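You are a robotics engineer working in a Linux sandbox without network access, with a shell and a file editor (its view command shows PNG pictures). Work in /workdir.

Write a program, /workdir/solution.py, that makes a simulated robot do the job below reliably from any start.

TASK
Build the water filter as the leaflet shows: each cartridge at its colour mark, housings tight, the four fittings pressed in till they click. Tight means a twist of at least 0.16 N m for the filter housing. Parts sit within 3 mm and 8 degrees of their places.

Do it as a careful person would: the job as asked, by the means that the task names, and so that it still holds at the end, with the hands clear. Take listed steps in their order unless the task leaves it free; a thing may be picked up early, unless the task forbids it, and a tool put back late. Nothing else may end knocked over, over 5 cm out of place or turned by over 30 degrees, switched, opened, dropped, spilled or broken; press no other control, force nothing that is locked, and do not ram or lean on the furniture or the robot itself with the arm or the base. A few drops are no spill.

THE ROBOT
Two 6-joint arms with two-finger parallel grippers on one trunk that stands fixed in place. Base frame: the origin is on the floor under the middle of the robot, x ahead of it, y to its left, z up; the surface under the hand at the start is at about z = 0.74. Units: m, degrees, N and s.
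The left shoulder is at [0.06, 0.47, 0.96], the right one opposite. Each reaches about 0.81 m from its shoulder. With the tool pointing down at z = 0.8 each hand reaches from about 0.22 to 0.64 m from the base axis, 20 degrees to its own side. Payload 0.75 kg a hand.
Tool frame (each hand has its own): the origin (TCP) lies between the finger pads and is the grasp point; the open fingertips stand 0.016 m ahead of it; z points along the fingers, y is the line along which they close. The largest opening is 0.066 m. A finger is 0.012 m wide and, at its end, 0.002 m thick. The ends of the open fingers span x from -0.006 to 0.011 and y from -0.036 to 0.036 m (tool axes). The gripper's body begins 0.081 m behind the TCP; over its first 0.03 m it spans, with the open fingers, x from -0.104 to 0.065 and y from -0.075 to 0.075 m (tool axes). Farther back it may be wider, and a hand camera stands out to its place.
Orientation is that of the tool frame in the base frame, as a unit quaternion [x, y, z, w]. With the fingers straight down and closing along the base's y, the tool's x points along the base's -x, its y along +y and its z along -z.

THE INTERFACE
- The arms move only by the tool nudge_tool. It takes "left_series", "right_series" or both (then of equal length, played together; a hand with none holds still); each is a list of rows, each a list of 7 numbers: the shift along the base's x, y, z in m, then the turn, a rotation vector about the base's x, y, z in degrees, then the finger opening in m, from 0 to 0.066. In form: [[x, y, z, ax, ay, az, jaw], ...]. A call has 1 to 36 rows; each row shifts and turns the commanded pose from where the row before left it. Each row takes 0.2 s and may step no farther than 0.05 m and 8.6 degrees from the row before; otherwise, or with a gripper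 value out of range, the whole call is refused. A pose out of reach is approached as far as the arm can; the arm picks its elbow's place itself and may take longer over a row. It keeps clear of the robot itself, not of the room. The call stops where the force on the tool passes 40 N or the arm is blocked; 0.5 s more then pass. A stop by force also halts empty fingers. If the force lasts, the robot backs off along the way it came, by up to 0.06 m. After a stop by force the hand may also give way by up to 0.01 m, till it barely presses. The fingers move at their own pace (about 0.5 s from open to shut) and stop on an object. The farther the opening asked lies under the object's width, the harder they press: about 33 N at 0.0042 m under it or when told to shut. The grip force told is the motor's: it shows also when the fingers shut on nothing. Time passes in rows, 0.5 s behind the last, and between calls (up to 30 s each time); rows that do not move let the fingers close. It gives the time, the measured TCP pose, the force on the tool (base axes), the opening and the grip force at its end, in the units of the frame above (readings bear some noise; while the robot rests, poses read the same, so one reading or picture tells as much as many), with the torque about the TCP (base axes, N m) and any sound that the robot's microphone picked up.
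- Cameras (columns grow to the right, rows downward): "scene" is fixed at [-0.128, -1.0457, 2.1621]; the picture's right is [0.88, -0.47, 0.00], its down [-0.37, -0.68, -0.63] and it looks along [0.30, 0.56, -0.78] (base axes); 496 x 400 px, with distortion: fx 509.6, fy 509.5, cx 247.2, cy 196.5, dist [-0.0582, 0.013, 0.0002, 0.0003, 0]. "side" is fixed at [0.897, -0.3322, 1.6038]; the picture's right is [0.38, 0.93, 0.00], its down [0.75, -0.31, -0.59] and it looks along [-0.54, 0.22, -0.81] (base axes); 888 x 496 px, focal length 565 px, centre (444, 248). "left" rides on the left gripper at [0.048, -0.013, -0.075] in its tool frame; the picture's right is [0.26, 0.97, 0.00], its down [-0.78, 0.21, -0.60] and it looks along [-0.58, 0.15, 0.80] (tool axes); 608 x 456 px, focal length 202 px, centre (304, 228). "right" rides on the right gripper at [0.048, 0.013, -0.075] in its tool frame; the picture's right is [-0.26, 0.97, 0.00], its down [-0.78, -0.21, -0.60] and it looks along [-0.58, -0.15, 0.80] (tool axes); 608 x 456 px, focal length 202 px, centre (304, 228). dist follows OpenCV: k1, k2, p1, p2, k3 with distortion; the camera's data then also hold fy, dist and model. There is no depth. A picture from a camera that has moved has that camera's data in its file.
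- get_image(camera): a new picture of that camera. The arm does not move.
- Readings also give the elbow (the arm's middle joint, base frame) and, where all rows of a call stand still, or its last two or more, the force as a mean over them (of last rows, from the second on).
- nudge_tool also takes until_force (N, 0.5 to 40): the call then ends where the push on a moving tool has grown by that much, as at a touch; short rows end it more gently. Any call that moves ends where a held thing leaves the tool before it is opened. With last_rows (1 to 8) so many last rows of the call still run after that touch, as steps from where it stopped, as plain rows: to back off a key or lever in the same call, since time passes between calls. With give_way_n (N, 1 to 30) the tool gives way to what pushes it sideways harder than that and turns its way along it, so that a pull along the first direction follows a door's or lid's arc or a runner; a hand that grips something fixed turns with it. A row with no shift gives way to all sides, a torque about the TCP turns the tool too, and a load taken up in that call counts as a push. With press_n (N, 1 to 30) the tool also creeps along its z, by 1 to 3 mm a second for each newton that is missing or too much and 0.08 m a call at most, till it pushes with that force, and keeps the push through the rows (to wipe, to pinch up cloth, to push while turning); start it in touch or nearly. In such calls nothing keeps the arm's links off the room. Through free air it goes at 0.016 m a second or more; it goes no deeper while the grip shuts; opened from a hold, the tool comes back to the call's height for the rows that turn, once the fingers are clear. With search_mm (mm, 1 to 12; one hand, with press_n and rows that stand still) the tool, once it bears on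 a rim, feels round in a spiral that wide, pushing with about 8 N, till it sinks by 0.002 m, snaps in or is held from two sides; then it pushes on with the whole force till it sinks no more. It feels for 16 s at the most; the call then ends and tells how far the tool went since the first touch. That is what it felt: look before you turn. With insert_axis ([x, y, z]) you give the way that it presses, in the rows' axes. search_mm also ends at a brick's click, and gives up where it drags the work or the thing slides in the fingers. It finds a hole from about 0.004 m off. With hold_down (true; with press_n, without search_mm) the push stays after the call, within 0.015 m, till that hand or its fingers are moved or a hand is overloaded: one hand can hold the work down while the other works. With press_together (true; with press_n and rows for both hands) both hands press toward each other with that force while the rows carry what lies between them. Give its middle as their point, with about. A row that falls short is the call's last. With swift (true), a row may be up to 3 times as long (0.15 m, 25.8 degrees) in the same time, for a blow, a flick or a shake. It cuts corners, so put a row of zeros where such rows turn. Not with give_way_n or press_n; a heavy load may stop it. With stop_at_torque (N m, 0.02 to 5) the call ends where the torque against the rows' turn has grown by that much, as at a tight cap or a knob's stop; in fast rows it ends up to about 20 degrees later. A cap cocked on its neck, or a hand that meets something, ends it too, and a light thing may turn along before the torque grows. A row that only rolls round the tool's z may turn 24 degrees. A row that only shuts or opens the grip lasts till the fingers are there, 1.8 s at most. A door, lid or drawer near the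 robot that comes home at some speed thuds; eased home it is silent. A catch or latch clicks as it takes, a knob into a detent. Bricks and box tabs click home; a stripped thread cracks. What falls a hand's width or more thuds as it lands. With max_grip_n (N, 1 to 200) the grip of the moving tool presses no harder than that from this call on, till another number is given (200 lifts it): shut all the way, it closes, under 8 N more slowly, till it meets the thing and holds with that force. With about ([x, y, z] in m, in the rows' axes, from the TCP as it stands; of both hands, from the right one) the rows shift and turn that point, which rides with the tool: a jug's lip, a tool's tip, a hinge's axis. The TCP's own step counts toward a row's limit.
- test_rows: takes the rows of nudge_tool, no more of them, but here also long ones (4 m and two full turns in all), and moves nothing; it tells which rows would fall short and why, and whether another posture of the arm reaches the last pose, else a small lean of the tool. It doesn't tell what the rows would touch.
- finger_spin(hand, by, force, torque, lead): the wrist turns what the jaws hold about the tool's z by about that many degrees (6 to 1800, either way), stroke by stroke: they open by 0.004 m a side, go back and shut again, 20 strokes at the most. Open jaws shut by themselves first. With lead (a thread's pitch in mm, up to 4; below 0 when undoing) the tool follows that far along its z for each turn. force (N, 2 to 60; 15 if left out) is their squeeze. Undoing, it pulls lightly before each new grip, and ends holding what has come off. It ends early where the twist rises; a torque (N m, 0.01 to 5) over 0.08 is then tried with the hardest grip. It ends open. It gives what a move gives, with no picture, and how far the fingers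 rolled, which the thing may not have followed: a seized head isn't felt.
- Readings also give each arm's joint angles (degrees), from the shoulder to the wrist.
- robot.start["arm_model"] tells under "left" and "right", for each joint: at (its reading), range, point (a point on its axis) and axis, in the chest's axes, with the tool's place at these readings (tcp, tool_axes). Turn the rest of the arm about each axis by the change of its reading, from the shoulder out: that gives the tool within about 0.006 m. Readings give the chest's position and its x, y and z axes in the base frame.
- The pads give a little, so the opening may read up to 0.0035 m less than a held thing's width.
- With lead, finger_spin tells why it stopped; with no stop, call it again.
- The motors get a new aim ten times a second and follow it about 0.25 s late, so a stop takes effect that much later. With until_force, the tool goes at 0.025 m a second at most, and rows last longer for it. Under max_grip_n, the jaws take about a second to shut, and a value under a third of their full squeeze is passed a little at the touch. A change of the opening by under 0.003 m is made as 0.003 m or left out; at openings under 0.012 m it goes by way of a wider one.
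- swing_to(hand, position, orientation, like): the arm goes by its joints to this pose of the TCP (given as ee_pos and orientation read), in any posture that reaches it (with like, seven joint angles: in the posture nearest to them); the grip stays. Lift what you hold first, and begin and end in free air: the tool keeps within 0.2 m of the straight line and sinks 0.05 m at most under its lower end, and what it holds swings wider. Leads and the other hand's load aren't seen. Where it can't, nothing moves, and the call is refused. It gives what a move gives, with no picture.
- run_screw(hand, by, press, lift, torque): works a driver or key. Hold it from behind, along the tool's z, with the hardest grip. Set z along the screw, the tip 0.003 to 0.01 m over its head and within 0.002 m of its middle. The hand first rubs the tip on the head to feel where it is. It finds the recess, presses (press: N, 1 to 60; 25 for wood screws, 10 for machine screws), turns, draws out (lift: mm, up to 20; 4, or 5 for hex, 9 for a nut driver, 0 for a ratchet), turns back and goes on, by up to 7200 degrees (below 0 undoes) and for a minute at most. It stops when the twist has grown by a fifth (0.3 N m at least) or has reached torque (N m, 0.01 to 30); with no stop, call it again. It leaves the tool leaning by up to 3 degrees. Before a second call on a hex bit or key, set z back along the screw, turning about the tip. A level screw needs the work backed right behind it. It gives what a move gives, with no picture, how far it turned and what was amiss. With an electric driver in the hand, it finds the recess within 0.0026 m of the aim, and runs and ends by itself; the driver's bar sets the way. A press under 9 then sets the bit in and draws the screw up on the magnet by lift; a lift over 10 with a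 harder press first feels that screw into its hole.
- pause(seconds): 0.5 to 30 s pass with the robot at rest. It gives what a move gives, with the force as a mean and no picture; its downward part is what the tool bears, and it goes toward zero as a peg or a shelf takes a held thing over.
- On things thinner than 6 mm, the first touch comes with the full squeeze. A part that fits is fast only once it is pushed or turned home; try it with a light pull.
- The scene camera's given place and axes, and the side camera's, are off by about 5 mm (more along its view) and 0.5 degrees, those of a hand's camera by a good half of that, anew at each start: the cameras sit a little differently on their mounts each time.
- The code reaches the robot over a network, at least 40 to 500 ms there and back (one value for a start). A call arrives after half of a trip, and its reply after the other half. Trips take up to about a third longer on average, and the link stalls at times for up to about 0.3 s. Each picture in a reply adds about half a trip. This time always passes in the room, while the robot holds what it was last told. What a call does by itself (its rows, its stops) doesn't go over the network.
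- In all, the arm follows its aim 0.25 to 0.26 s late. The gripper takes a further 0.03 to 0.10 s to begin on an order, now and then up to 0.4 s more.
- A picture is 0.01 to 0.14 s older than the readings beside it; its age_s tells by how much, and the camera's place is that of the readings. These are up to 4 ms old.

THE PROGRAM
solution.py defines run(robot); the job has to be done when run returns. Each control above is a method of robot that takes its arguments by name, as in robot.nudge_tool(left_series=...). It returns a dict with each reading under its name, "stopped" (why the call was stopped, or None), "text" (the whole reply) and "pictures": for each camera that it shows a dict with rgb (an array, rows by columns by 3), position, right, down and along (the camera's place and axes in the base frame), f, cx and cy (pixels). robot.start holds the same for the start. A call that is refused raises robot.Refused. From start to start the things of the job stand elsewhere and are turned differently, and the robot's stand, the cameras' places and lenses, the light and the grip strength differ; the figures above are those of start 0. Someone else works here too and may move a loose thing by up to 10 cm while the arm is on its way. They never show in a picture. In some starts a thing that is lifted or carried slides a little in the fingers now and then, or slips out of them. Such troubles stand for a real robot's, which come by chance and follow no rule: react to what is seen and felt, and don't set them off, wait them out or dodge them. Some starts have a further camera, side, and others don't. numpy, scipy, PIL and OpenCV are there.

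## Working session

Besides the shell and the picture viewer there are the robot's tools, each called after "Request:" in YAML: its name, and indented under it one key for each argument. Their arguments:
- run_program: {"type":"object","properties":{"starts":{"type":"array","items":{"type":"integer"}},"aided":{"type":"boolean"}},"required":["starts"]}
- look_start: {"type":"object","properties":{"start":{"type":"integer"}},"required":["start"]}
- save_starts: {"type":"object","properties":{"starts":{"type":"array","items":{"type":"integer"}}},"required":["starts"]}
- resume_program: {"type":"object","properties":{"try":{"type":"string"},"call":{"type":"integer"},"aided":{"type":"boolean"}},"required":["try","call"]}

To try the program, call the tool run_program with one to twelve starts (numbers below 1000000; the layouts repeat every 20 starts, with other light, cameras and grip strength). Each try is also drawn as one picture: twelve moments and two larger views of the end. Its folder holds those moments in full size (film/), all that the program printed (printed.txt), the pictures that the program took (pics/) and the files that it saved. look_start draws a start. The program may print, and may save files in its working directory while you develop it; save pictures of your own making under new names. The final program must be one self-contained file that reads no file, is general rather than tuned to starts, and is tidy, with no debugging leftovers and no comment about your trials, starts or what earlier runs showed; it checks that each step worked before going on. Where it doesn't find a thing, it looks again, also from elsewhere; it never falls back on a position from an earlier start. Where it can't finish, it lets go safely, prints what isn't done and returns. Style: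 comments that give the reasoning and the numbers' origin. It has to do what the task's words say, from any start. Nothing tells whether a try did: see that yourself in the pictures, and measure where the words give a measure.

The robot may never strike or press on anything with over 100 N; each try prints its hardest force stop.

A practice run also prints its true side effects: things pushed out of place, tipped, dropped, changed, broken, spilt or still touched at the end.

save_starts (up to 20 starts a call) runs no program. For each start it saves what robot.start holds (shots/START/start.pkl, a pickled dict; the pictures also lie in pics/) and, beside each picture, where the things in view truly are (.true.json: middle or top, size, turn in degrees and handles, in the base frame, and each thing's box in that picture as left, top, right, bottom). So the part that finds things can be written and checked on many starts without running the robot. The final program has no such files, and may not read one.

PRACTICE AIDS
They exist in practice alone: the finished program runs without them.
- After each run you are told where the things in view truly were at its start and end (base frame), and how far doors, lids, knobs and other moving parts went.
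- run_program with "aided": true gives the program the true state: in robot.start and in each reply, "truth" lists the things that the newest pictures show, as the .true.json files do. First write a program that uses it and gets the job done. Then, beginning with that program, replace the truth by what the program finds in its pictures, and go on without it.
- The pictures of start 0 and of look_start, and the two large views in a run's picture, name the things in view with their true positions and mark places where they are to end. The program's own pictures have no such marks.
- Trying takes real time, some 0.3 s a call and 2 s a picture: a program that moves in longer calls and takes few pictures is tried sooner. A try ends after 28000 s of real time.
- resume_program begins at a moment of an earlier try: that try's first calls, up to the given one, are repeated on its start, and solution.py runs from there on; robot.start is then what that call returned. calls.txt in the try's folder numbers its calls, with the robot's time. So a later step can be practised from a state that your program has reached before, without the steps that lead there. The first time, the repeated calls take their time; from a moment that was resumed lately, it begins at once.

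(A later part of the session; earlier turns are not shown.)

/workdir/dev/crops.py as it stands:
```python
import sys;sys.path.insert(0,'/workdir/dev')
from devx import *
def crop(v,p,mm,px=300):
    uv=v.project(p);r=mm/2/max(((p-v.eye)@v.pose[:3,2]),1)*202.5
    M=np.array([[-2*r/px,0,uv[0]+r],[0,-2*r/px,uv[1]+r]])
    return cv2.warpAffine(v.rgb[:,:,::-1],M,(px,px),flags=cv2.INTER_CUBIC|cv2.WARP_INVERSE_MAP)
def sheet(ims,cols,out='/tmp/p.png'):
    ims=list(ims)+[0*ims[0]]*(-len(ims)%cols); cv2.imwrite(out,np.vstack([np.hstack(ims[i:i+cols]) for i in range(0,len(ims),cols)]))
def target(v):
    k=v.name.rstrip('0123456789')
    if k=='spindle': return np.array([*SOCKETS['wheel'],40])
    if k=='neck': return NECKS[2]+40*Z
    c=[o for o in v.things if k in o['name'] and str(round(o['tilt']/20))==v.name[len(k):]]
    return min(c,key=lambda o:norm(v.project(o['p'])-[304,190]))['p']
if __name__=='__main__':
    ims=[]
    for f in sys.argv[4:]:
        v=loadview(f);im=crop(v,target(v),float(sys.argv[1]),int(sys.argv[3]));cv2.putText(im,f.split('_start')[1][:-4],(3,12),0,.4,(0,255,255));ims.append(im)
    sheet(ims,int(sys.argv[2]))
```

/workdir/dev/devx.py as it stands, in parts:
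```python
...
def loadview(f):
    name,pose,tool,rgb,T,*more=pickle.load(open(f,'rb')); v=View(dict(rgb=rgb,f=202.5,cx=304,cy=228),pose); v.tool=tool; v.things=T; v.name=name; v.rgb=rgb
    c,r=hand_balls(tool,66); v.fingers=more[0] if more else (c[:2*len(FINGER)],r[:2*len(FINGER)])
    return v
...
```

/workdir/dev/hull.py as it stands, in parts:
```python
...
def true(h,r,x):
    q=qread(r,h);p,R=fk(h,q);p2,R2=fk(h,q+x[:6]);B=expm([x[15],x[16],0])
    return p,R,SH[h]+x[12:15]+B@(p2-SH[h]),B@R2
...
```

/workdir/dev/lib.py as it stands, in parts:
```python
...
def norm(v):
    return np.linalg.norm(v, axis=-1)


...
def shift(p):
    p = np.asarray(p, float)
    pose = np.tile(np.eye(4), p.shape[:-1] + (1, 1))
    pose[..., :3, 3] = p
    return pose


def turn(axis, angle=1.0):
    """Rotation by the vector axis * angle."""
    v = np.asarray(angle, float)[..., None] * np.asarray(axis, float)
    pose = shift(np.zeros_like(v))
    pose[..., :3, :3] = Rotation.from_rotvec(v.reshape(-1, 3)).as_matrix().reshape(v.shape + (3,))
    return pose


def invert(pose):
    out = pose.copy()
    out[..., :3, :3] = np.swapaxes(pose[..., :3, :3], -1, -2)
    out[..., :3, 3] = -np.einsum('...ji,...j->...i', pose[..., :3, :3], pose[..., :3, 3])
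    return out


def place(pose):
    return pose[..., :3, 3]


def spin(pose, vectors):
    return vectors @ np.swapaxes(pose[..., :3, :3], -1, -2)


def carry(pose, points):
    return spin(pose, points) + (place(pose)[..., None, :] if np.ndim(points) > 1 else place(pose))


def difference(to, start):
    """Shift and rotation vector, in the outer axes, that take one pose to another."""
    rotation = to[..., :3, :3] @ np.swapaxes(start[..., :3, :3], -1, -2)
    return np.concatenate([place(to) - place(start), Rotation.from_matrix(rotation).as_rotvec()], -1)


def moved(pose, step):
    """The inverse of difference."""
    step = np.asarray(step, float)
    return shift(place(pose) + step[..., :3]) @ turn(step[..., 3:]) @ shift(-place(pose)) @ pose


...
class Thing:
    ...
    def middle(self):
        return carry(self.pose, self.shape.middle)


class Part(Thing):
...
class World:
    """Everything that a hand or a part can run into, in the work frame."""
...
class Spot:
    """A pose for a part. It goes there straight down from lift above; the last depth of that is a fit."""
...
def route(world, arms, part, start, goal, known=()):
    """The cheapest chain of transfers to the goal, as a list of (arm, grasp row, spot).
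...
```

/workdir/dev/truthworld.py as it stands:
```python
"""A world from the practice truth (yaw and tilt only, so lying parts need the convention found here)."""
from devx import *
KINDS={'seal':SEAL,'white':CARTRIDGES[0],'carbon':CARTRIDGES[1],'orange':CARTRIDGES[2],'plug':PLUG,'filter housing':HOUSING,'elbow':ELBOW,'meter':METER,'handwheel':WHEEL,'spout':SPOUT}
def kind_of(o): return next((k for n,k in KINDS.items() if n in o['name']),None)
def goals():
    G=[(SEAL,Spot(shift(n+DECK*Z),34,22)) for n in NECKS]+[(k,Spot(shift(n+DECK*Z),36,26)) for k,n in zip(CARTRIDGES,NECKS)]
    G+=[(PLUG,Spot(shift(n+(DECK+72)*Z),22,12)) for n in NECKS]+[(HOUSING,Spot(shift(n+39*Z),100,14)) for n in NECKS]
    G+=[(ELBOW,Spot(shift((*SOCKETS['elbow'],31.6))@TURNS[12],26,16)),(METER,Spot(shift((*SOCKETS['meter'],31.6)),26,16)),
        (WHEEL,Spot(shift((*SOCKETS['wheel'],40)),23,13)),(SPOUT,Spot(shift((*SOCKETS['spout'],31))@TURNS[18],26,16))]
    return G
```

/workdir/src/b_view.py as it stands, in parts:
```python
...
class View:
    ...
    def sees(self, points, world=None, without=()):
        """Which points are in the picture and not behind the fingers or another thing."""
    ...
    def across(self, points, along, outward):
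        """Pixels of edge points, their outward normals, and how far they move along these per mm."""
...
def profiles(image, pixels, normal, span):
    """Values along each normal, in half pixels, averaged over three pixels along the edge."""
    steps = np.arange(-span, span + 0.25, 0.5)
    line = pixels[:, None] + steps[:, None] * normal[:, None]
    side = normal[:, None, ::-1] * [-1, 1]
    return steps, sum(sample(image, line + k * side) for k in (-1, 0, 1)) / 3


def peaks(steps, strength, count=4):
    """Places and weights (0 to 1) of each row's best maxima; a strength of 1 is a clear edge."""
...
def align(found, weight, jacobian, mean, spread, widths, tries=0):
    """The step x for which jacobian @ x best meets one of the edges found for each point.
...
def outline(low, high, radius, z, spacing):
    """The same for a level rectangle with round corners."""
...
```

Request:
run_program:
  starts: [0,1,2,3,4,5,6,7,8,9]
  aided: true

```text
start 0: the program ran to its end; ended at 97 s after 38 calls; force stops 0; side effects: none; picture: runs/013_start0/film.png
truly, at the start (base frame, m): housing seal middle [0.321, -0.002, 0.765], turned -90.0 degrees; white sediment cartridge middle [0.425, 0.189, 0.793], turned 14.0 degrees; blue end plug middle [0.3, 0.262, 0.763], turned -130.0 degrees; housing seal middle [0.321, -0.09, 0.765], turned -90.0 degrees; black carbon cartridge middle [0.409, 0.321, 0.793], turned 151.0 degrees; blue end plug middle [0.364, 0.055, 0.763], turned -105.0 degrees; housing seal middle [0.321, -0.178, 0.765], turned -90.0 degrees; orange scale cartridge middle [0.431, 0.128, 0.793], turned -18.0 degrees; blue end plug middle [0.387, 0.249, 0.763], turned 130.0 degrees; filter housing middle [0.504, 0.13, 0.779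], turned -89.0 degrees; filter housing middle [0.539, 0.252, 0.779], turned -1.0 degrees; filter housing middle [0.469, -0.311, 0.779], turned 57.0 degrees; chrome spout middle [0.511, -0.43, 0.822], turned -90.0 degrees; black handwheel middle [0.386, -0.117, 0.761], turned -110.0 degrees; inlet elbow middle [0.326, -0.454, 0.759], turned 94.0 degrees; flow meter middle [0.367, -0.317, 0.769], turned 68.0 degrees
truly, at the end (base frame, m): housing seal middle [0.321, -0.002, 0.765], turned -90.0 degrees; white sediment cartridge middle [0.425, 0.189, 0.793], turned 14.0 degrees; blue end plug middle [0.3, 0.262, 0.763], turned -130.0 degrees; housing seal middle [0.321, -0.09, 0.765], turned -90.0 degrees; black carbon cartridge middle [0.409, 0.321, 0.793], turned 151.0 degrees; blue end plug middle [0.364, 0.055, 0.763], turned -105.0 degrees; housing seal middle [0.321, -0.178, 0.765], turned -90.0 degrees; orange scale cartridge middle [0.431, 0.128, 0.793], turned -18.0 degrees; blue end plug middle [0.387, 0.249, 0.763], turned 130.0 degrees; filter housing middle [0.504, 0.13, 0.779], turned -89.0 degrees; filter housing middle [0.539, 0.252, 0.779], turned -1.0 degrees; filter housing middle [0.469, -0.311, 0.779], turned 57.0 degrees; chrome spout middle [0.511, -0.43, 0.822], turned -90.0 degrees; black handwheel middle [0.386, -0.117, 0.761], turned -110.0 degrees; inlet elbow middle [0.326, -0.454, 0.759], turned 94.0 degrees; flow meter middle [0.367, -0.317, 0.769], turned 68.0 degrees

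start 1: the program ran to its end; ended at 81 s after 38 calls; force stops 0; side effects: none; picture: runs/013_start1/film.png
truly, at the start (base frame, m): housing seal middle [0.321, 0.198, 0.765], turned -90.0 degrees; white sediment cartridge middle [0.408, 0.399, 0.793], turned -90.0 degrees; blue end plug middle [0.328, 0.259, 0.763], turned -14.0 degrees; housing seal middle [0.321, 0.11, 0.765], turned -90.0 degrees; black carbon cartridge middle [0.408, 0.473, 0.793], turned -90.0 degrees; blue end plug middle [0.628, 0.369, 0.752], turned 168.0 degrees; housing seal middle [0.321, 0.022, 0.765], turned -90.0 degrees; orange scale cartridge middle [0.392, 0.289, 0.793], turned 79.0 degrees; blue end plug middle [0.452, 0.308, 0.763], turned -161.0 degrees; filter housing middle [0.511, 0.335, 0.8], turned -90.0 degrees; filter housing middle [0.556, 0.437, 0.777], turned -98.0 degrees; filter housing middle [0.627, -0.297, 0.768], turned 124.0 degrees; chrome spout middle [0.511, -0.23, 0.822], turned -90.0 degrees; black handwheel middle [0.399, 0.024, 0.761], turned -86.0 degrees; inlet elbow middle [0.349, -0.156, 0.759], turned 124.0 degrees; flow meter middle [0.564, -0.094, 0.769], turned -60.0 degrees
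truly, at the end (base frame, m): housing seal middle [0.321, 0.198, 0.765], turned -90.0 degrees; white sediment cartridge middle [0.408, 0.399, 0.793], turned -90.0 degrees; blue end plug middle [0.328, 0.259, 0.763], turned -14.0 degrees; housing seal middle [0.321, 0.11, 0.765], turned -90.0 degrees; black carbon cartridge middle [0.408, 0.473, 0.793], turned -90.0 degrees; blue end plug middle [0.628, 0.369, 0.752], turned 168.0 degrees; housing seal middle [0.321, 0.022, 0.765], turned -90.0 degrees; orange scale cartridge middle [0.392, 0.289, 0.793], turned 79.0 degrees; blue end plug middle [0.452, 0.308, 0.763], turned -161.0 degrees; filter housing middle [0.511, 0.335, 0.8], turned -90.0 degrees; filter housing middle [0.556, 0.437, 0.777], turned -98.0 degrees; filter housing middle [0.627, -0.297, 0.768], turned 124.0 degrees; chrome spout middle [0.511, -0.23, 0.822], turned -90.0 degrees; black handwheel middle [0.399, 0.024, 0.761], turned -86.0 degrees; inlet elbow middle [0.349, -0.156, 0.759], turned 124.0 degrees; flow meter middle [0.564, -0.094, 0.769], turned -60.0 degrees

start 2: the program ran to its end; ended at 80 s after 38 calls; force stops 0; side effects: none; picture: runs/013_start2/film.png
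truly, at the start (base frame, m): housing seal middle [0.321, 0.148, 0.765], turned -90.0 degrees; white sediment cartridge middle [0.44, 0.374, 0.793], turned -171.0 degrees; blue end plug middle [0.363, 0.207, 0.763], turned 105.0 degrees; housing seal middle [0.321, 0.06, 0.765], turned -90.0 degrees; black carbon cartridge middle [0.41, 0.538, 0.758], turned 0.0 degrees; blue end plug middle [0.636, 0.415, 0.752], turned -7.0 degrees; housing seal middle [0.321, -0.028, 0.765], turned -90.0 degrees; orange scale cartridge middle [0.408, 0.275, 0.793], turned -90.0 degrees; blue end plug middle [0.308, 0.346, 0.762], turned 22.0 degrees; filter housing middle [0.511, 0.285, 0.8], turned -90.0 degrees; filter housing middle [0.511, 0.385, 0.8], turned -90.0 degrees; filter housing middle [0.535, -0.162, 0.779], turned 48.0 degrees; chrome spout middle [0.511, -0.28, 0.822], turned -90.0 degrees; black handwheel middle [0.425, -0.249, 0.761], turned -24.0 degrees; inlet elbow middle [0.38, -0.034, 0.759], turned -171.0 degrees; flow meter middle [0.363, -0.088, 0.769], turned -8.0 degrees
truly, at the end (base frame, m): housing seal middle [0.321, 0.148, 0.765], turned -90.0 degrees; white sediment cartridge middle [0.44, 0.374, 0.793], turned -171.0 degrees; blue end plug middle [0.363, 0.207, 0.763], turned 105.0 degrees; housing seal middle [0.321, 0.06, 0.765], turned -90.0 degrees; black carbon cartridge middle [0.41, 0.538, 0.758], turned 0.0 degrees; blue end plug middle [0.636, 0.415, 0.752], turned -7.0 degrees; housing seal middle [0.321, -0.028, 0.765], turned -90.0 degrees; orange scale cartridge middle [0.408, 0.275, 0.793], turned -90.0 degrees; blue end plug middle [0.308, 0.346, 0.762], turned 22.0 degrees; filter housing middle [0.511, 0.285, 0.8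], turned -90.0 degrees; filter housing middle [0.511, 0.385, 0.8], turned -90.0 degrees; filter housing middle [0.535, -0.162, 0.779], turned 48.0 degrees; chrome spout middle [0.511, -0.28, 0.822], turned -90.0 degrees; black handwheel middle [0.425, -0.249, 0.761], turned -24.0 degrees; inlet elbow middle [0.38, -0.034, 0.759], turned -171.0 degrees; flow meter middle [0.363, -0.088, 0.769], turned -8.0 degrees

start 3: the program ran to its end; ended at 90 s after 38 calls; force stops 0; side effects: none; picture: runs/013_start3/film.png
truly, at the start (base frame, m): housing seal middle [0.421, -0.002, 0.765], turned -90.0 degrees; white sediment cartridge middle [0.507, 0.183, 0.793], turned -52.0 degrees; blue end plug middle [0.445, 0.161, 0.763], turned 156.0 degrees; housing seal middle [0.421, -0.09, 0.765], turned -90.0 degrees; black carbon cartridge middle [0.528, 0.276, 0.793], turned 28.0 degrees; blue end plug middle [0.496, 0.043, 0.763], turned -154.0 degrees; housing seal middle [0.421, -0.178, 0.765], turned -90.0 degrees; orange scale cartridge middle [0.389, 0.122, 0.793], turned 115.0 degrees; blue end plug middle [0.399, 0.216, 0.763], turned 118.0 degrees; filter housing middle [0.611, 0.135, 0.8], turned -90.0 degrees; filter housing middle [0.612, 0.231, 0.779], turned 36.0 degrees; filter housing middle [0.722, -0.318, 0.768], turned 28.0 degrees; chrome spout middle [0.611, -0.43, 0.822], turned -90.0 degrees; black handwheel middle [0.559, -0.392, 0.761], turned -35.0 degrees; inlet elbow middle [0.504, -0.073, 0.759], turned -157.0 degrees; flow meter middle [0.482, -0.14, 0.769], turned -9.0 degrees
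truly, at the end (base frame, m): housing seal middle [0.421, -0.002, 0.765], turned -90.0 degrees; white sediment cartridge middle [0.507, 0.183, 0.793], turned -52.0 degrees; blue end plug middle [0.445, 0.161, 0.763], turned 156.0 degrees; housing seal middle [0.421, -0.09, 0.765], turned -90.0 degrees; black carbon cartridge middle [0.528, 0.276, 0.793], turned 28.0 degrees; blue end plug middle [0.496, 0.043, 0.763], turned -154.0 degrees; housing seal middle [0.421, -0.178, 0.765], turned -90.0 degrees; orange scale cartridge middle [0.389, 0.122, 0.793], turned 115.0 degrees; blue end plug middle [0.399, 0.216, 0.763], turned 118.0 degrees; filter housing middle [0.611, 0.135, 0.8], turned -90.0 degrees; filter housing middle [0.612, 0.231, 0.779], turned 36.0 degrees; filter housing middle [0.722, -0.318, 0.768], turned 28.0 degrees; chrome spout middle [0.611, -0.43, 0.822], turned -90.0 degrees; black handwheel middle [0.559, -0.392, 0.761], turned -35.0 degrees; inlet elbow middle [0.504, -0.073, 0.759], turned -157.0 degrees; flow meter middle [0.482, -0.14, 0.769], turned -9.0 degrees

start 4: the program ran to its end; ended at 90 s after 38 calls; force stops 0; side effects: none; picture: runs/013_start4/film.png
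truly, at the start (base frame, m): housing seal middle [0.321, 0.148, 0.765], turned -90.0 degrees; white sediment cartridge middle [0.408, 0.349, 0.793], turned -90.0 degrees; blue end plug middle [0.289, 0.311, 0.763], turned -5.0 degrees; housing seal middle [0.321, 0.06, 0.765], turned -90.0 degrees; black carbon cartridge middle [0.381, 0.459, 0.793], turned 53.0 degrees; blue end plug middle [0.373, 0.399, 0.763], turned 21.0 degrees; housing seal middle [0.321, -0.028, 0.765], turned -90.0 degrees; orange scale cartridge middle [0.387, 0.29, 0.793], turned 155.0 degrees; blue end plug middle [0.447, 0.409, 0.763], turned -148.0 degrees; filter housing middle [0.493, 0.323, 0.779], turned 61.0 degrees; filter housing middle [0.564, 0.367, 0.777], turned -89.0 degrees; filter housing middle [0.455, -0.237, 0.778], turned -53.0 degrees; chrome spout middle [0.511, -0.28, 0.822], turned -90.0 degrees; black handwheel middle [0.397, 0.087, 0.761], turned 124.0 degrees; inlet elbow middle [0.446, -0.155, 0.759], turned 72.0 degrees; flow meter middle [0.366, -0.321, 0.769], turned -142.0 degrees
truly, at the end (base frame, m): housing seal middle [0.321, 0.148, 0.765], turned -90.0 degrees; white sediment cartridge middle [0.408, 0.349, 0.793], turned -90.0 degrees; blue end plug middle [0.289, 0.311, 0.763], turned -5.0 degrees; housing seal middle [0.321, 0.06, 0.765], turned -90.0 degrees; black carbon cartridge middle [0.381, 0.459, 0.793], turned 53.0 degrees; blue end plug middle [0.373, 0.399, 0.763], turned 21.0 degrees; housing seal middle [0.321, -0.028, 0.765], turned -90.0 degrees; orange scale cartridge middle [0.387, 0.29, 0.793], turned 155.0 degrees; blue end plug middle [0.447, 0.409, 0.763], turned -148.0 degrees; filter housing middle [0.493, 0.323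, 0.779], turned 61.0 degrees; filter housing middle [0.564, 0.367, 0.777], turned -89.0 degrees; filter housing middle [0.455, -0.237, 0.778], turned -53.0 degrees; chrome spout middle [0.511, -0.28, 0.822], turned -90.0 degrees; black handwheel middle [0.397, 0.087, 0.761], turned 124.0 degrees; inlet elbow middle [0.446, -0.155, 0.759], turned 72.0 degrees; flow meter middle [0.366, -0.321, 0.769], turned -142.0 degrees

start 5: the program ran to its end; ended at 84 s after 38 calls; force stops 0; side effects: none; picture: runs/013_start5/film.png
truly, at the start (base frame, m): housing seal middle [0.321, 0.098, 0.765], turned -90.0 degrees; white sediment cartridge middle [0.376, 0.313, 0.793], turned 51.0 degrees; blue end plug middle [0.444, 0.231, 0.763], turned 15.0 degrees; housing seal middle [0.321, 0.01, 0.765], turned -90.0 degrees; black carbon cartridge middle [0.424, 0.411, 0.793], turned -153.0 degrees; blue end plug middle [0.308, 0.247, 0.763], turned -36.0 degrees; housing seal middle [0.321, -0.078, 0.765], turned -90.0 degrees; orange scale cartridge middle [0.381, 0.182, 0.793], turned 178.0 degrees; blue end plug middle [0.333, 0.176, 0.763], turned -105.0 degrees; filter housing middle [0.511, 0.235, 0.8], turned -90.0 degrees; filter housing middle [0.505, 0.321, 0.779], turned 30.0 degrees; filter housing middle [0.558, -0.207, 0.777], turned 50.0 degrees; chrome spout middle [0.511, -0.33, 0.822], turned -90.0 degrees; black handwheel middle [0.466, -0.192, 0.761], turned 129.0 degrees; inlet elbow middle [0.466, -0.273, 0.759], turned -89.0 degrees; flow meter middle [0.368, -0.179, 0.769], turned 7.0 degrees
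truly, at the end (base frame, m): housing seal middle [0.321, 0.098, 0.765], turned -90.0 degrees; white sediment cartridge middle [0.376, 0.313, 0.793], turned 51.0 degrees; blue end plug middle [0.444, 0.231, 0.763], turned 15.0 degrees; housing seal middle [0.321, 0.01, 0.765], turned -90.0 degrees; black carbon cartridge middle [0.424, 0.411, 0.793], turned -153.0 degrees; blue end plug middle [0.308, 0.247, 0.763], turned -36.0 degrees; housing seal middle [0.321, -0.078, 0.765], turned -90.0 degrees; orange scale cartridge middle [0.381, 0.182, 0.793], turned 178.0 degrees; blue end plug middle [0.333, 0.176, 0.763], turned -105.0 degrees; filter housing middle [0.511, 0.235, 0.8], turned -90.0 degrees; filter housing middle [0.505, 0.321, 0.779], turned 30.0 degrees; filter housing middle [0.558, -0.207, 0.777], turned 50.0 degrees; chrome spout middle [0.511, -0.33, 0.822], turned -90.0 degrees; black handwheel middle [0.466, -0.192, 0.761], turned 129.0 degrees; inlet elbow middle [0.466, -0.273, 0.759], turned -89.0 degrees; flow meter middle [0.368, -0.179, 0.769], turned 7.0 degrees

start 6: the program ran to its end; ended at 82 s after 38 calls; force stops 0; side effects: none; picture: runs/013_start6/film.png
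truly, at the start (base frame, m): housing seal middle [0.371, 0.148, 0.765], turned -90.0 degrees; white sediment cartridge middle [0.52, 0.377, 0.793], turned -94.0 degrees; blue end plug middle [0.412, 0.367, 0.763], turned -79.0 degrees; housing seal middle [0.371, 0.06, 0.765], turned -90.0 degrees; black carbon cartridge middle [0.469, 0.449, 0.793], turned -96.0 degrees; blue end plug middle [0.466, 0.33, 0.763], turned -108.0 degrees; housing seal middle [0.371, -0.028, 0.765], turned -90.0 degrees; orange scale cartridge middle [0.437, 0.262, 0.793], turned 158.0 degrees; blue end plug middle [0.337, 0.397, 0.763], turned -8.0 degrees; filter housing middle [0.584, 0.296, 0.779], turned -2.0 degrees; filter housing middle [0.612, 0.391, 0.778], turned 76.0 degrees; filter housing middle [0.561, -0.165, 0.8], turned -90.0 degrees; chrome spout middle [0.561, -0.28, 0.822], turned -90.0 degrees; black handwheel middle [0.318, -0.231, 0.755], turned 27.0 degrees; inlet elbow middle [0.503, -0.183, 0.759], turned 71.0 degrees; flow meter middle [0.405, -0.306, 0.769], turned 162.0 degrees
truly, at the end (base frame, m): housing seal middle [0.371, 0.148, 0.765], turned -90.0 degrees; white sediment cartridge middle [0.52, 0.377, 0.793], turned -94.0 degrees; blue end plug middle [0.412, 0.367, 0.763], turned -79.0 degrees; housing seal middle [0.371, 0.06, 0.765], turned -90.0 degrees; black carbon cartridge middle [0.469, 0.449, 0.793], turned -96.0 degrees; blue end plug middle [0.466, 0.33, 0.763], turned -108.0 degrees; housing seal middle [0.371, -0.028, 0.765], turned -90.0 degrees; orange scale cartridge middle [0.437, 0.262, 0.793], turned 158.0 degrees; blue end plug middle [0.337, 0.397, 0.763], turned -8.0 degrees; filter housing middle [0.584, 0.296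, 0.779], turned -2.0 degrees; filter housing middle [0.612, 0.391, 0.778], turned 76.0 degrees; filter housing middle [0.561, -0.165, 0.8], turned -90.0 degrees; chrome spout middle [0.561, -0.28, 0.822], turned -90.0 degrees; black handwheel middle [0.318, -0.231, 0.755], turned 27.0 degrees; inlet elbow middle [0.503, -0.183, 0.759], turned 71.0 degrees; flow meter middle [0.405, -0.306, 0.769], turned 162.0 degrees

start 7: the program ran to its end; ended at 85 s after 38 calls; force stops 0; side effects: none; picture: runs/013_start7/film.png
truly, at the start (base frame, m): housing seal middle [0.321, 0.198, 0.765], turned -90.0 degrees; white sediment cartridge middle [0.408, 0.399, 0.793], turned -90.0 degrees; blue end plug middle [0.583, 0.327, 0.752], turned 172.0 degrees; housing seal middle [0.321, 0.11, 0.765], turned -90.0 degrees; black carbon cartridge middle [0.304, 0.468, 0.793], turned 36.0 degrees; blue end plug middle [0.348, 0.391, 0.763], turned -52.0 degrees; housing seal middle [0.321, 0.022, 0.765], turned -90.0 degrees; orange scale cartridge middle [0.408, 0.325, 0.793], turned -90.0 degrees; blue end plug middle [0.645, 0.385, 0.752], turned -83.0 degrees; filter housing middle [0.511, 0.335, 0.8], turned -90.0 degrees; filter housing middle [0.511, 0.435, 0.8], turned -90.0 degrees; filter housing middle [0.472, -0.124, 0.779], turned 38.0 degrees; chrome spout middle [0.511, -0.23, 0.822], turned -90.0 degrees; black handwheel middle [0.348, -0.269, 0.761], turned 15.0 degrees; inlet elbow middle [0.546, -0.193, 0.759], turned 1.0 degrees; flow meter middle [0.374, -0.215, 0.769], turned 96.0 degrees
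truly, at the end (base frame, m): housing seal middle [0.321, 0.198, 0.765], turned -90.0 degrees; white sediment cartridge middle [0.408, 0.399, 0.793], turned -90.0 degrees; blue end plug middle [0.583, 0.327, 0.752], turned 172.0 degrees; housing seal middle [0.321, 0.11, 0.765], turned -90.0 degrees; black carbon cartridge middle [0.304, 0.468, 0.793], turned 36.0 degrees; blue end plug middle [0.348, 0.391, 0.763], turned -52.0 degrees; housing seal middle [0.321, 0.022, 0.765], turned -90.0 degrees; orange scale cartridge middle [0.408, 0.325, 0.793], turned -90.0 degrees; blue end plug middle [0.645, 0.385, 0.752], turned -83.0 degrees; filter housing middle [0.511, 0.335, 0.8], turned -90.0 degrees; filter housing middle [0.511, 0.435, 0.8], turned -90.0 degrees; filter housing middle [0.472, -0.124, 0.779], turned 38.0 degrees; chrome spout middle [0.511, -0.23, 0.822], turned -90.0 degrees; black handwheel middle [0.348, -0.269, 0.761], turned 15.0 degrees; inlet elbow middle [0.546, -0.193, 0.759], turned 1.0 degrees; flow meter middle [0.374, -0.215, 0.769], turned 96.0 degrees

start 8: the program ran to its end; ended at 89 s after 38 calls; force stops 0; side effects: none; picture: runs/013_start8/film.png
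truly, at the start (base frame, m): housing seal middle [0.321, 0.098, 0.765], turned -90.0 degrees; white sediment cartridge middle [0.445, 0.26, 0.793], turned -160.0 degrees; blue end plug middle [0.387, 0.258, 0.763], turned -177.0 degrees; housing seal middle [0.321, 0.01, 0.765], turned -90.0 degrees; black carbon cartridge middle [0.388, 0.397, 0.793], turned 149.0 degrees; blue end plug middle [0.453, 0.328, 0.763], turned -177.0 degrees; housing seal middle [0.321, -0.078, 0.765], turned -90.0 degrees; orange scale cartridge middle [0.389, 0.142, 0.793], turned -21.0 degrees; blue end plug middle [0.381, 0.213, 0.763], turned -121.0 degrees; filter housing middle [0.537, 0.229, 0.778], turned -40.0 degrees; filter housing middle [0.529, 0.36, 0.779], turned 33.0 degrees; filter housing middle [0.484, -0.239, 0.779], turned -26.0 degrees; chrome spout middle [0.511, -0.33, 0.822], turned -90.0 degrees; black handwheel middle [0.326, -0.334, 0.761], turned 11.0 degrees; inlet elbow middle [0.411, -0.347, 0.759], turned 9.0 degrees; flow meter middle [0.581, -0.228, 0.758], turned -8.0 degrees
truly, at the end (base frame, m): housing seal middle [0.321, 0.098, 0.765], turned -90.0 degrees; white sediment cartridge middle [0.445, 0.26, 0.793], turned -160.0 degrees; blue end plug middle [0.387, 0.258, 0.763], turned -177.0 degrees; housing seal middle [0.321, 0.01, 0.765], turned -90.0 degrees; black carbon cartridge middle [0.388, 0.397, 0.793], turned 149.0 degrees; blue end plug middle [0.453, 0.328, 0.763], turned -177.0 degrees; housing seal middle [0.321, -0.078, 0.765], turned -90.0 degrees; orange scale cartridge middle [0.389, 0.142, 0.793], turned -21.0 degrees; blue end plug middle [0.381, 0.213, 0.763], turned -121.0 degrees; filter housing middle [0.537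, 0.229, 0.778], turned -40.0 degrees; filter housing middle [0.529, 0.36, 0.779], turned 33.0 degrees; filter housing middle [0.484, -0.239, 0.779], turned -26.0 degrees; chrome spout middle [0.511, -0.33, 0.822], turned -90.0 degrees; black handwheel middle [0.326, -0.334, 0.761], turned 11.0 degrees; inlet elbow middle [0.411, -0.347, 0.759], turned 9.0 degrees; flow meter middle [0.581, -0.228, 0.758], turned -8.0 degrees

start 9: the program ran to its end; ended at 84 s after 38 calls; force stops 0; side effects: none; picture: runs/013_start9/film.png
truly, at the start (base frame, m): housing seal middle [0.421, 0.148, 0.765], turned -90.0 degrees; white sediment cartridge middle [0.508, 0.349, 0.793], turned -90.0 degrees; blue end plug middle [0.641, 0.349, 0.763], turned -93.0 degrees; housing seal middle [0.421, 0.06, 0.765], turned -90.0 degrees; black carbon cartridge middle [0.488, 0.457, 0.793], turned 22.0 degrees; blue end plug middle [0.419, 0.34, 0.763], turned 66.0 degrees; housing seal middle [0.421, -0.028, 0.765], turned -90.0 degrees; orange scale cartridge middle [0.527, 0.294, 0.793], turned 105.0 degrees; blue end plug middle [0.394, 0.392, 0.763], turned -20.0 degrees; filter housing middle [0.611, 0.285, 0.8], turned -90.0 degrees; filter housing middle [0.579, 0.421, 0.779], turned 76.0 degrees; filter housing middle [0.562, -0.257, 0.779], turned 0.0 degrees; chrome spout middle [0.611, -0.28, 0.822], turned -90.0 degrees; black handwheel middle [0.664, -0.186, 0.761], turned -142.0 degrees; inlet elbow middle [0.5, 0.148, 0.759], turned -67.0 degrees; flow meter middle [0.58, -0.188, 0.769], turned 80.0 degrees
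truly, at the end (base frame, m): housing seal middle [0.421, 0.148, 0.765], turned -90.0 degrees; white sediment cartridge middle [0.508, 0.349, 0.793], turned -90.0 degrees; blue end plug middle [0.641, 0.349, 0.763], turned -93.0 degrees; housing seal middle [0.421, 0.06, 0.765], turned -90.0 degrees; black carbon cartridge middle [0.488, 0.457, 0.793], turned 22.0 degrees; blue end plug middle [0.419, 0.34, 0.763], turned 66.0 degrees; housing seal middle [0.421, -0.028, 0.765], turned -90.0 degrees; orange scale cartridge middle [0.527, 0.294, 0.793], turned 105.0 degrees; blue end plug middle [0.394, 0.392, 0.763], turned -20.0 degrees; filter housing middle [0.611, 0.285, 0.8], turned -90.0 degrees; filter housing middle [0.579, 0.421, 0.779], turned 76.0 degrees; filter housing middle [0.562, -0.257, 0.779], turned 0.0 degrees; chrome spout middle [0.611, -0.28, 0.822], turned -90.0 degrees; black handwheel middle [0.664, -0.186, 0.761], turned -142.0 degrees; inlet elbow middle [0.5, 0.148, 0.759], turned -67.0 degrees; flow meter middle [0.58, -0.188, 0.769], turned 80.0 degrees
```

```bash
cd /workdir; for s in 0 1 2 3 4 5 6 7 8 9; do echo $s $(grep -o 'share [0-9.]*\|skip\|STOP' runs/013_start$s/log.txt | sed 's/share //' | tr '\n' ' '); done; python3 - <<'E'
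import sys;sys.path.insert(0,'/workdir/dev')
from crops import *
sheet([cv2.resize(loadview(f).rgb[::-1,::-1,::-1],None,fx=.62,fy=.62,interpolation=cv2.INTER_AREA) for f in sorted(glob.glob('runs/013_start3/v_*'))],4)
E
```

```text
0 0.94 0.95 0.91 0.88 0.93 0.93 0.76 0.64 0.73 0.83 0.95 0.88 0.92 0.85 0.93 0.72 0.97 0.94
1 0.90 0.95 0.83 0.81 0.91 0.88 0.84 0.75 0.88 0.86 0.90 0.91 0.92 0.89 0.80 0.67 0.86 0.87
2 0.93 0.94 0.90 0.87 0.93 0.92 0.92 0.77 0.98 0.92 0.91 0.91 0.93 0.89 0.82 0.75 0.81 0.86
3 0.87 0.92 0.91 0.89 0.93 0.91 0.79 0.85 0.89 0.85 0.93 0.88 0.90 0.83 0.93 0.71 0.97 0.87
4 0.82 0.93 0.73 0.71 0.83 0.75 0.86 0.71 0.77 0.80 0.92 0.89 0.91 0.87 0.86 0.85 0.95 0.88
5 0.88 0.83 0.90 0.88 0.92 0.91 0.93 0.85 0.75 0.83 0.87 0.86 0.92 0.86 0.80 0.72 0.84 0.84
6 0.88 0.90 0.88 0.85 0.92 0.90 0.80 0.70 0.74 0.78 0.88 0.88 0.89 0.83 0.88 0.75 0.90 0.85
7 0.81 0.80 0.86 0.85 0.92 0.90 0.89 0.76 0.92 0.89 0.91 0.93 0.92 0.86 0.85 0.77 0.89 0.87
8 0.92 0.93 0.86 0.81 0.93 0.90 0.76 0.77 0.77 0.80 0.93 0.91 0.92 0.87 0.81 0.75 0.96 0.93
9 0.85 0.91 0.81 0.79 0.89 0.87 0.89 0.78 0.73 0.77 0.89 0.84 0.92 0.85 0.87 0.72 0.88 0.85
```

View /tmp/p.png

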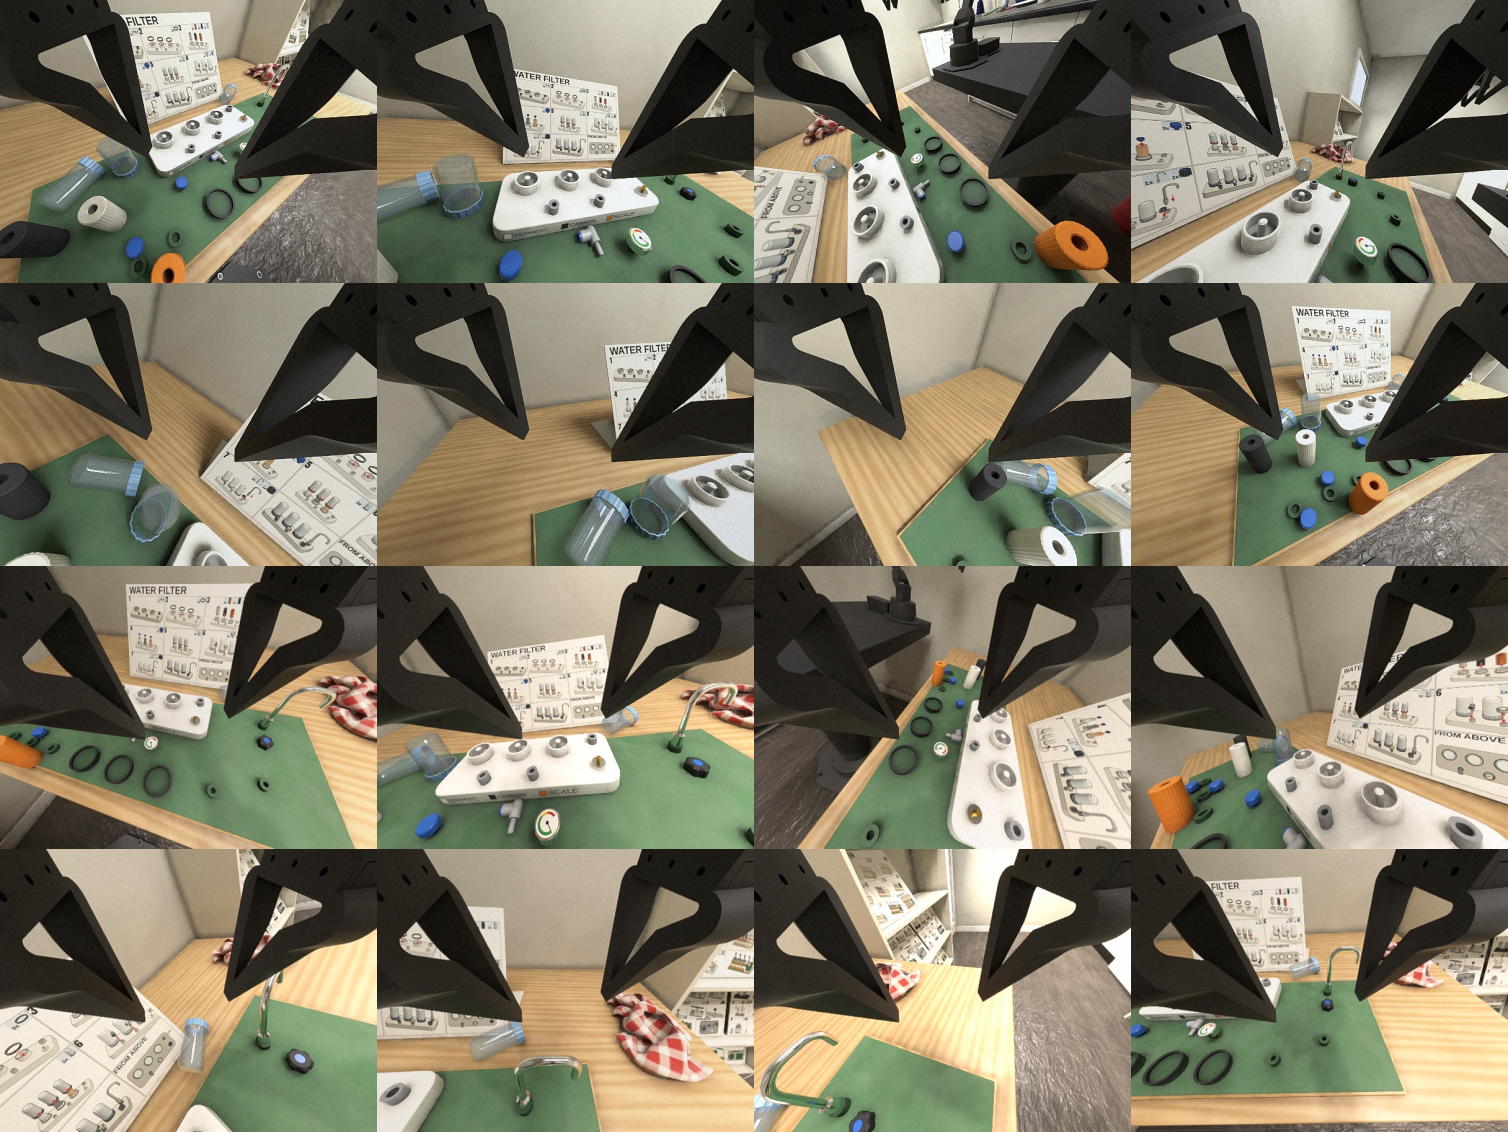

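```bash
cd /workdir; cat > dev/label.py <<'E'
"""True poses (truth + plain edge fit) for the survey runs, and labelled colours."""
import sys;sys.path.insert(0,'/workdir/dev')
from crops import *
from truthworld import kind_of
def doubt(frame,pose,shifts,turns):
    s=np.zeros((6,6)); s[:3,:3]=s[3:,3:]=frame[:3,:3]; s[:3,3:]=np.cross(frame[:3,:3].T,place(pose)-place(frame)).T
    return s@np.diag(np.r_[shifts,np.array(turns)*DEG]**2)@s.T
def plainfit(W,part,V,spread,stages):
    prior=pose=part.pose
    for span,widths in stages:
        R=[]
        for v in V:
            p,al,out,col=part.shape.outline(carry(invert(pose),v.eye)); P=carry(pose,p); ok=v.sees(P,W,[part])
            if ok.sum()<5: continue
            pix,n,gain=v.across(P[ok],spin(pose,al[ok]),spin(pose,out[ok])); steps,c=profiles(v.image,pix,n,span)
            R.append((*peaks(steps,norm(2*gaussian_filter1d(np.sqrt(c),1.5,axis=1,order=1))/.05),np.c_[gain,np.cross(P[ok]-place(pose),gain)]))
        if not R: return 0,pose
        s,x,I,m=align(*map(np.concatenate,zip(*R)),difference(prior,pose),spread,widths); pose=moved(pose,x)
    return m.mean(),pose
def load(run):
    V=[loadview(f) for f in sorted(glob.glob(f'/workdir/runs/{run}/v_*survey*'))]
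    T=list({(o['name'],tuple(o['centre'])):o for v in V for o in v.things if kind_of(o)}.values())
    U=[]
    for o in T:
        if not any(u['name']==o['name'] and norm(u['p']-o['p'])<8 for u in U): U.append(o)
    return V,U
def trueworld(run):
    V,T=load(run); n,(W0,A,ts)=pickle.load(open(f'/workdir/runs/{run}/ck_cal.pkl','rb')); W=World(ts)
    for o in T:
        k=kind_of(o); o['p']=o['p']+[.45,-.45,0]
        part=Part(k,shift(o['p'])@turn(Z,o['yaw']*DEG)@turn(Y,o['tilt']*DEG)@shift(-k.shape.middle)); part.o=o
        if o['tilt'] in (0,180) or k is SPOUT: W.parts.append(part)
        o['part']=part
    for o in T:
        part=o['part'];k=part.kind
        if part in W.parts: continue
        near=sorted([v for v in V if v.sees(o['p'][None])[0]],key=lambda v:norm(v.eye-o['p']))[:4]
        C=[shift(o['p'])@turn(Z,y*DEG)@turn(Y,o['tilt']*DEG)@turn(Z,s*DEG)@shift(-k.shape.middle) for y in range(0,360,12) for s in ((90,-90) if k is ELBOW else (0,))]
        res=[]
        for c in C: part.pose=c; res.append(plainfit(W,part,near,doubt(shift(o['p']),c,[.4]*3,[.4,.4,6]),[(5,(2,1))]))
        res.sort(key=lambda t:-t[0]); part.pose=res[0][1]; m,part.pose=plainfit(W,part,near,doubt(shift(o['p']),part.pose,[.4]*3,[.4,.4,6]),[(3,(1,))]*2)
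        print(run,k.name,o['tilt'],'%.2f'%m,end='; '); W.parts.append(part)
    print(len(W.parts)); return [(p.kind.name,p.pose) for p in W.parts],ts
ALL={k.name:k for k in CARTRIDGES+[SEAL,PLUG,HOUSING,ELBOW,METER,WHEEL,SPOUT]}
def getworld(run):
    P,ts=pickle.load(open(f'/workdir/runs/{run}/true.pkl','rb')); W=World(ts); W.parts=[Part(ALL[n],p) for n,p in P]; return W
if __name__=='__main__':
    for run in sys.argv[1:]: pickle.dump(trueworld(run),open(f'/workdir/runs/{run}/true.pkl','wb'))
E
cd dev; (python3 label.py 013_start{0,1,2,3,4} > /tmp/a.txt 2>&1 &  python3 label.py 013_start{5,6,7,8,9} >/tmp/b.txt 2>&1; wait); cat /tmp/a.txt /tmp/b.txt | sed 's/013_start//g'; ls -la ../runs/013_start0/ck_cal.pkl
```

```text
0 housing 91 0.64; 0 housing 91 0.58; 0 housing 91 0.55; 0 elbow 90 0.76; 16
1 housing 90 0.51; 1 housing 91 0.62; 1 elbow 90 0.74; 16
2 black cartridge 90 0.92; 2 plug 56 0.85; 2 housing 91 0.49; 2 elbow 90 0.80; 16
3 housing 91 0.63; 3 housing 91 0.59; 3 elbow 90 0.77; 16
4 housing 91 0.54; 4 housing 90 0.57; 4 housing 91 0.54; 4 elbow 90 0.79; 16
5 housing 91 0.59; 5 housing 90 0.50; 5 elbow 90 0.79; 16
6 housing 91 0.55; 6 housing 93 0.52; 6 handwheel 27 0.78; 6 elbow 90 0.80; 16
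7 housing 91 0.49; 7 elbow 90 0.74; 16
8 housing 91 0.52; 8 housing 91 0.52; 8 housing 91 0.55; 8 elbow 90 0.79; 16
9 housing 91 0.48; 9 housing 91 0.50; 9 elbow 90 0.83; 16
-rw-r--r-- 1 agent agent 1283878 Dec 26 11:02 ../runs/013_start0/ck_cal.pkl
```

```bash
cd /workdir/dev; cat > plantest.py <<'E'
from label import *
from truthworld import goals
def test(run):
    W=getworld(run); n,(W0,A,ts)=pickle.load(open(f'/workdir/runs/{run}/ck_cal.pkl','rb'))
    arms=list(A.values())
    for a in arms: a.world=W
    G=goals(); out=[]; t0=time.time()
    order=[0,1,2,4,3,5,6,7,8,10,9,11,12,13,14,15]
    free={k:sorted([p for p in W.parts if p.kind is k],key=lambda p:-p.middle[1]) for k in ALL.values()}
    assign=[free[k].pop(0) for k,_ in G]
    for i in order:
        k,goal=G[i]; part=assign[i]
        try:
            steps=route(W,arms,part,Spot(part.pose,28 if k is SPOUT else 25),goal)
            d=''.join(a.name[0].upper()+('h' if s.depth and s is not goal else '' if s is goal else '%d'%round(np.arccos(np.clip(s.pose[2,2],-1,1))/DEG)) for a,r,s in steps)
            out.append('%s:%s %.0f%s'%(k.name[:3],d,W.last[0],'/%d'%W.last[1] if W.last[1]>2 else ''))
        except Trouble as e: out.append('%s:FAIL(%s)'%(k.name[:3],str(e)[:8]))
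        part.pose=goal.pose
    print(run[4:],'%.0fs'%(time.time()-t0),' '.join(out),flush=True)
for run in sys.argv[1:]: test(run)
E
(python3 plantest.py 013_start{0,1,2,3,4} > /tmp/a.txt 2>&1 &  python3 plantest.py 013_start{5,6,7,8,9} >/tmp/b.txt 2>&1; wait); cat /tmp/a.txt /tmp/b.txt
```

```text
start0 1s sea:FAIL(no room ) sea:FAIL(no room ) sea:FAIL(no room ) bla:L 5 whi:L 4 ora:R 7 plu:L 7 plu:L 8 plu:R 7 hou:L 5 hou:L 5 hou:R 5 elb:RhR 13/6 met:R 5 han:R 5 spo:R 5
start1 2s sea:FAIL(no room ) sea:FAIL(no room ) sea:FAIL(no room ) bla:L 4 whi:L 4 ora:L 4 plu:FAIL(no room ) plu:L 8 plu:L 7 hou:L 4 hou:L 5 hou:R91R 19/27 elb:RhL 14/11 met:R 7 han:R 5 spo:R 5
start2 6s sea:FAIL(no room ) sea:FAIL(no room ) sea:FAIL(no room ) bla:L 5 whi:L 4 ora:L 5 plu:FAIL(no way t) plu:L 8 plu:L 8 hou:L 4 hou:L 4 hou:R 11 elb:R90RhL 23/46 met:L 5 han:R 5 spo:R 5
start3 1s sea:FAIL(no room ) sea:FAIL(no room ) sea:FAIL(no room ) bla:L0R 11/10 whi:L 5 ora:R 5 plu:L 8 plu:L 10 plu:R 8 hou:L0R 12/9 hou:L 5 hou:FAIL(no room ) elb:R90RhR 19/25 met:R 5 han:R 5 spo:R 5
start4 2s sea:FAIL(no room ) sea:FAIL(no room ) sea:FAIL(no room ) bla:L 4 whi:L 4 ora:L 5 plu:L 7 plu:L 7 plu:L 8 hou:L 5 hou:L 5 hou:R91R 18/39 elb:RhRhL 20/27 met:R 5 han:R 5 spo:R 5
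start5 1s sea:FAIL(no room ) sea:FAIL(no room ) sea:FAIL(no room ) bla:L 4 whi:L 4 ora:L 5 plu:L 7 plu:L 7 plu:L 8 hou:L 4 hou:L 5 hou:R 5 elb:R90RhRhL 31/57 met:R 5 han:R 5 spo:R 5
start6 1s sea:FAIL(no room ) sea:FAIL(no room ) sea:FAIL(no room ) bla:L 4 whi:L 4 ora:L 5 plu:L 7 plu:L 7 plu:L 8 hou:L 5 hou:L 6 hou:R 5 elb:RhL 15/12 met:R 6 han:R 5 spo:R 5
start7 2s sea:FAIL(no room ) sea:FAIL(no room ) sea:FAIL(no room ) bla:L 4 whi:L 4 ora:L 4 plu:L 7 plu:FAIL(no room ) plu:L 8 hou:L 4 hou:L 4 hou:L91L 19/24 elb:FAIL(no room ) met:R 6 han:R 5 spo:R 5
start8 1s sea:FAIL(no room ) sea:FAIL(no room ) sea:FAIL(no room ) bla:L 4 whi:L 4 ora:R 5 plu:L 7 plu:L 7 plu:L 8 hou:L 5 hou:L 5 hou:R 5 elb:RhRhL 21/28 met:R 5 han:R 5 spo:R 5
start9 1s sea:FAIL(no room ) sea:FAIL(no room ) sea:FAIL(no room ) bla:L 5 whi:L 4 ora:L 6 plu:L 7 plu:L 9 plu:L 8 hou:L 5 hou:L 5 hou:R0R 12/5 elb:FAIL(no room ) met:RhR 12/6 han:R 10 spo:R 6
```

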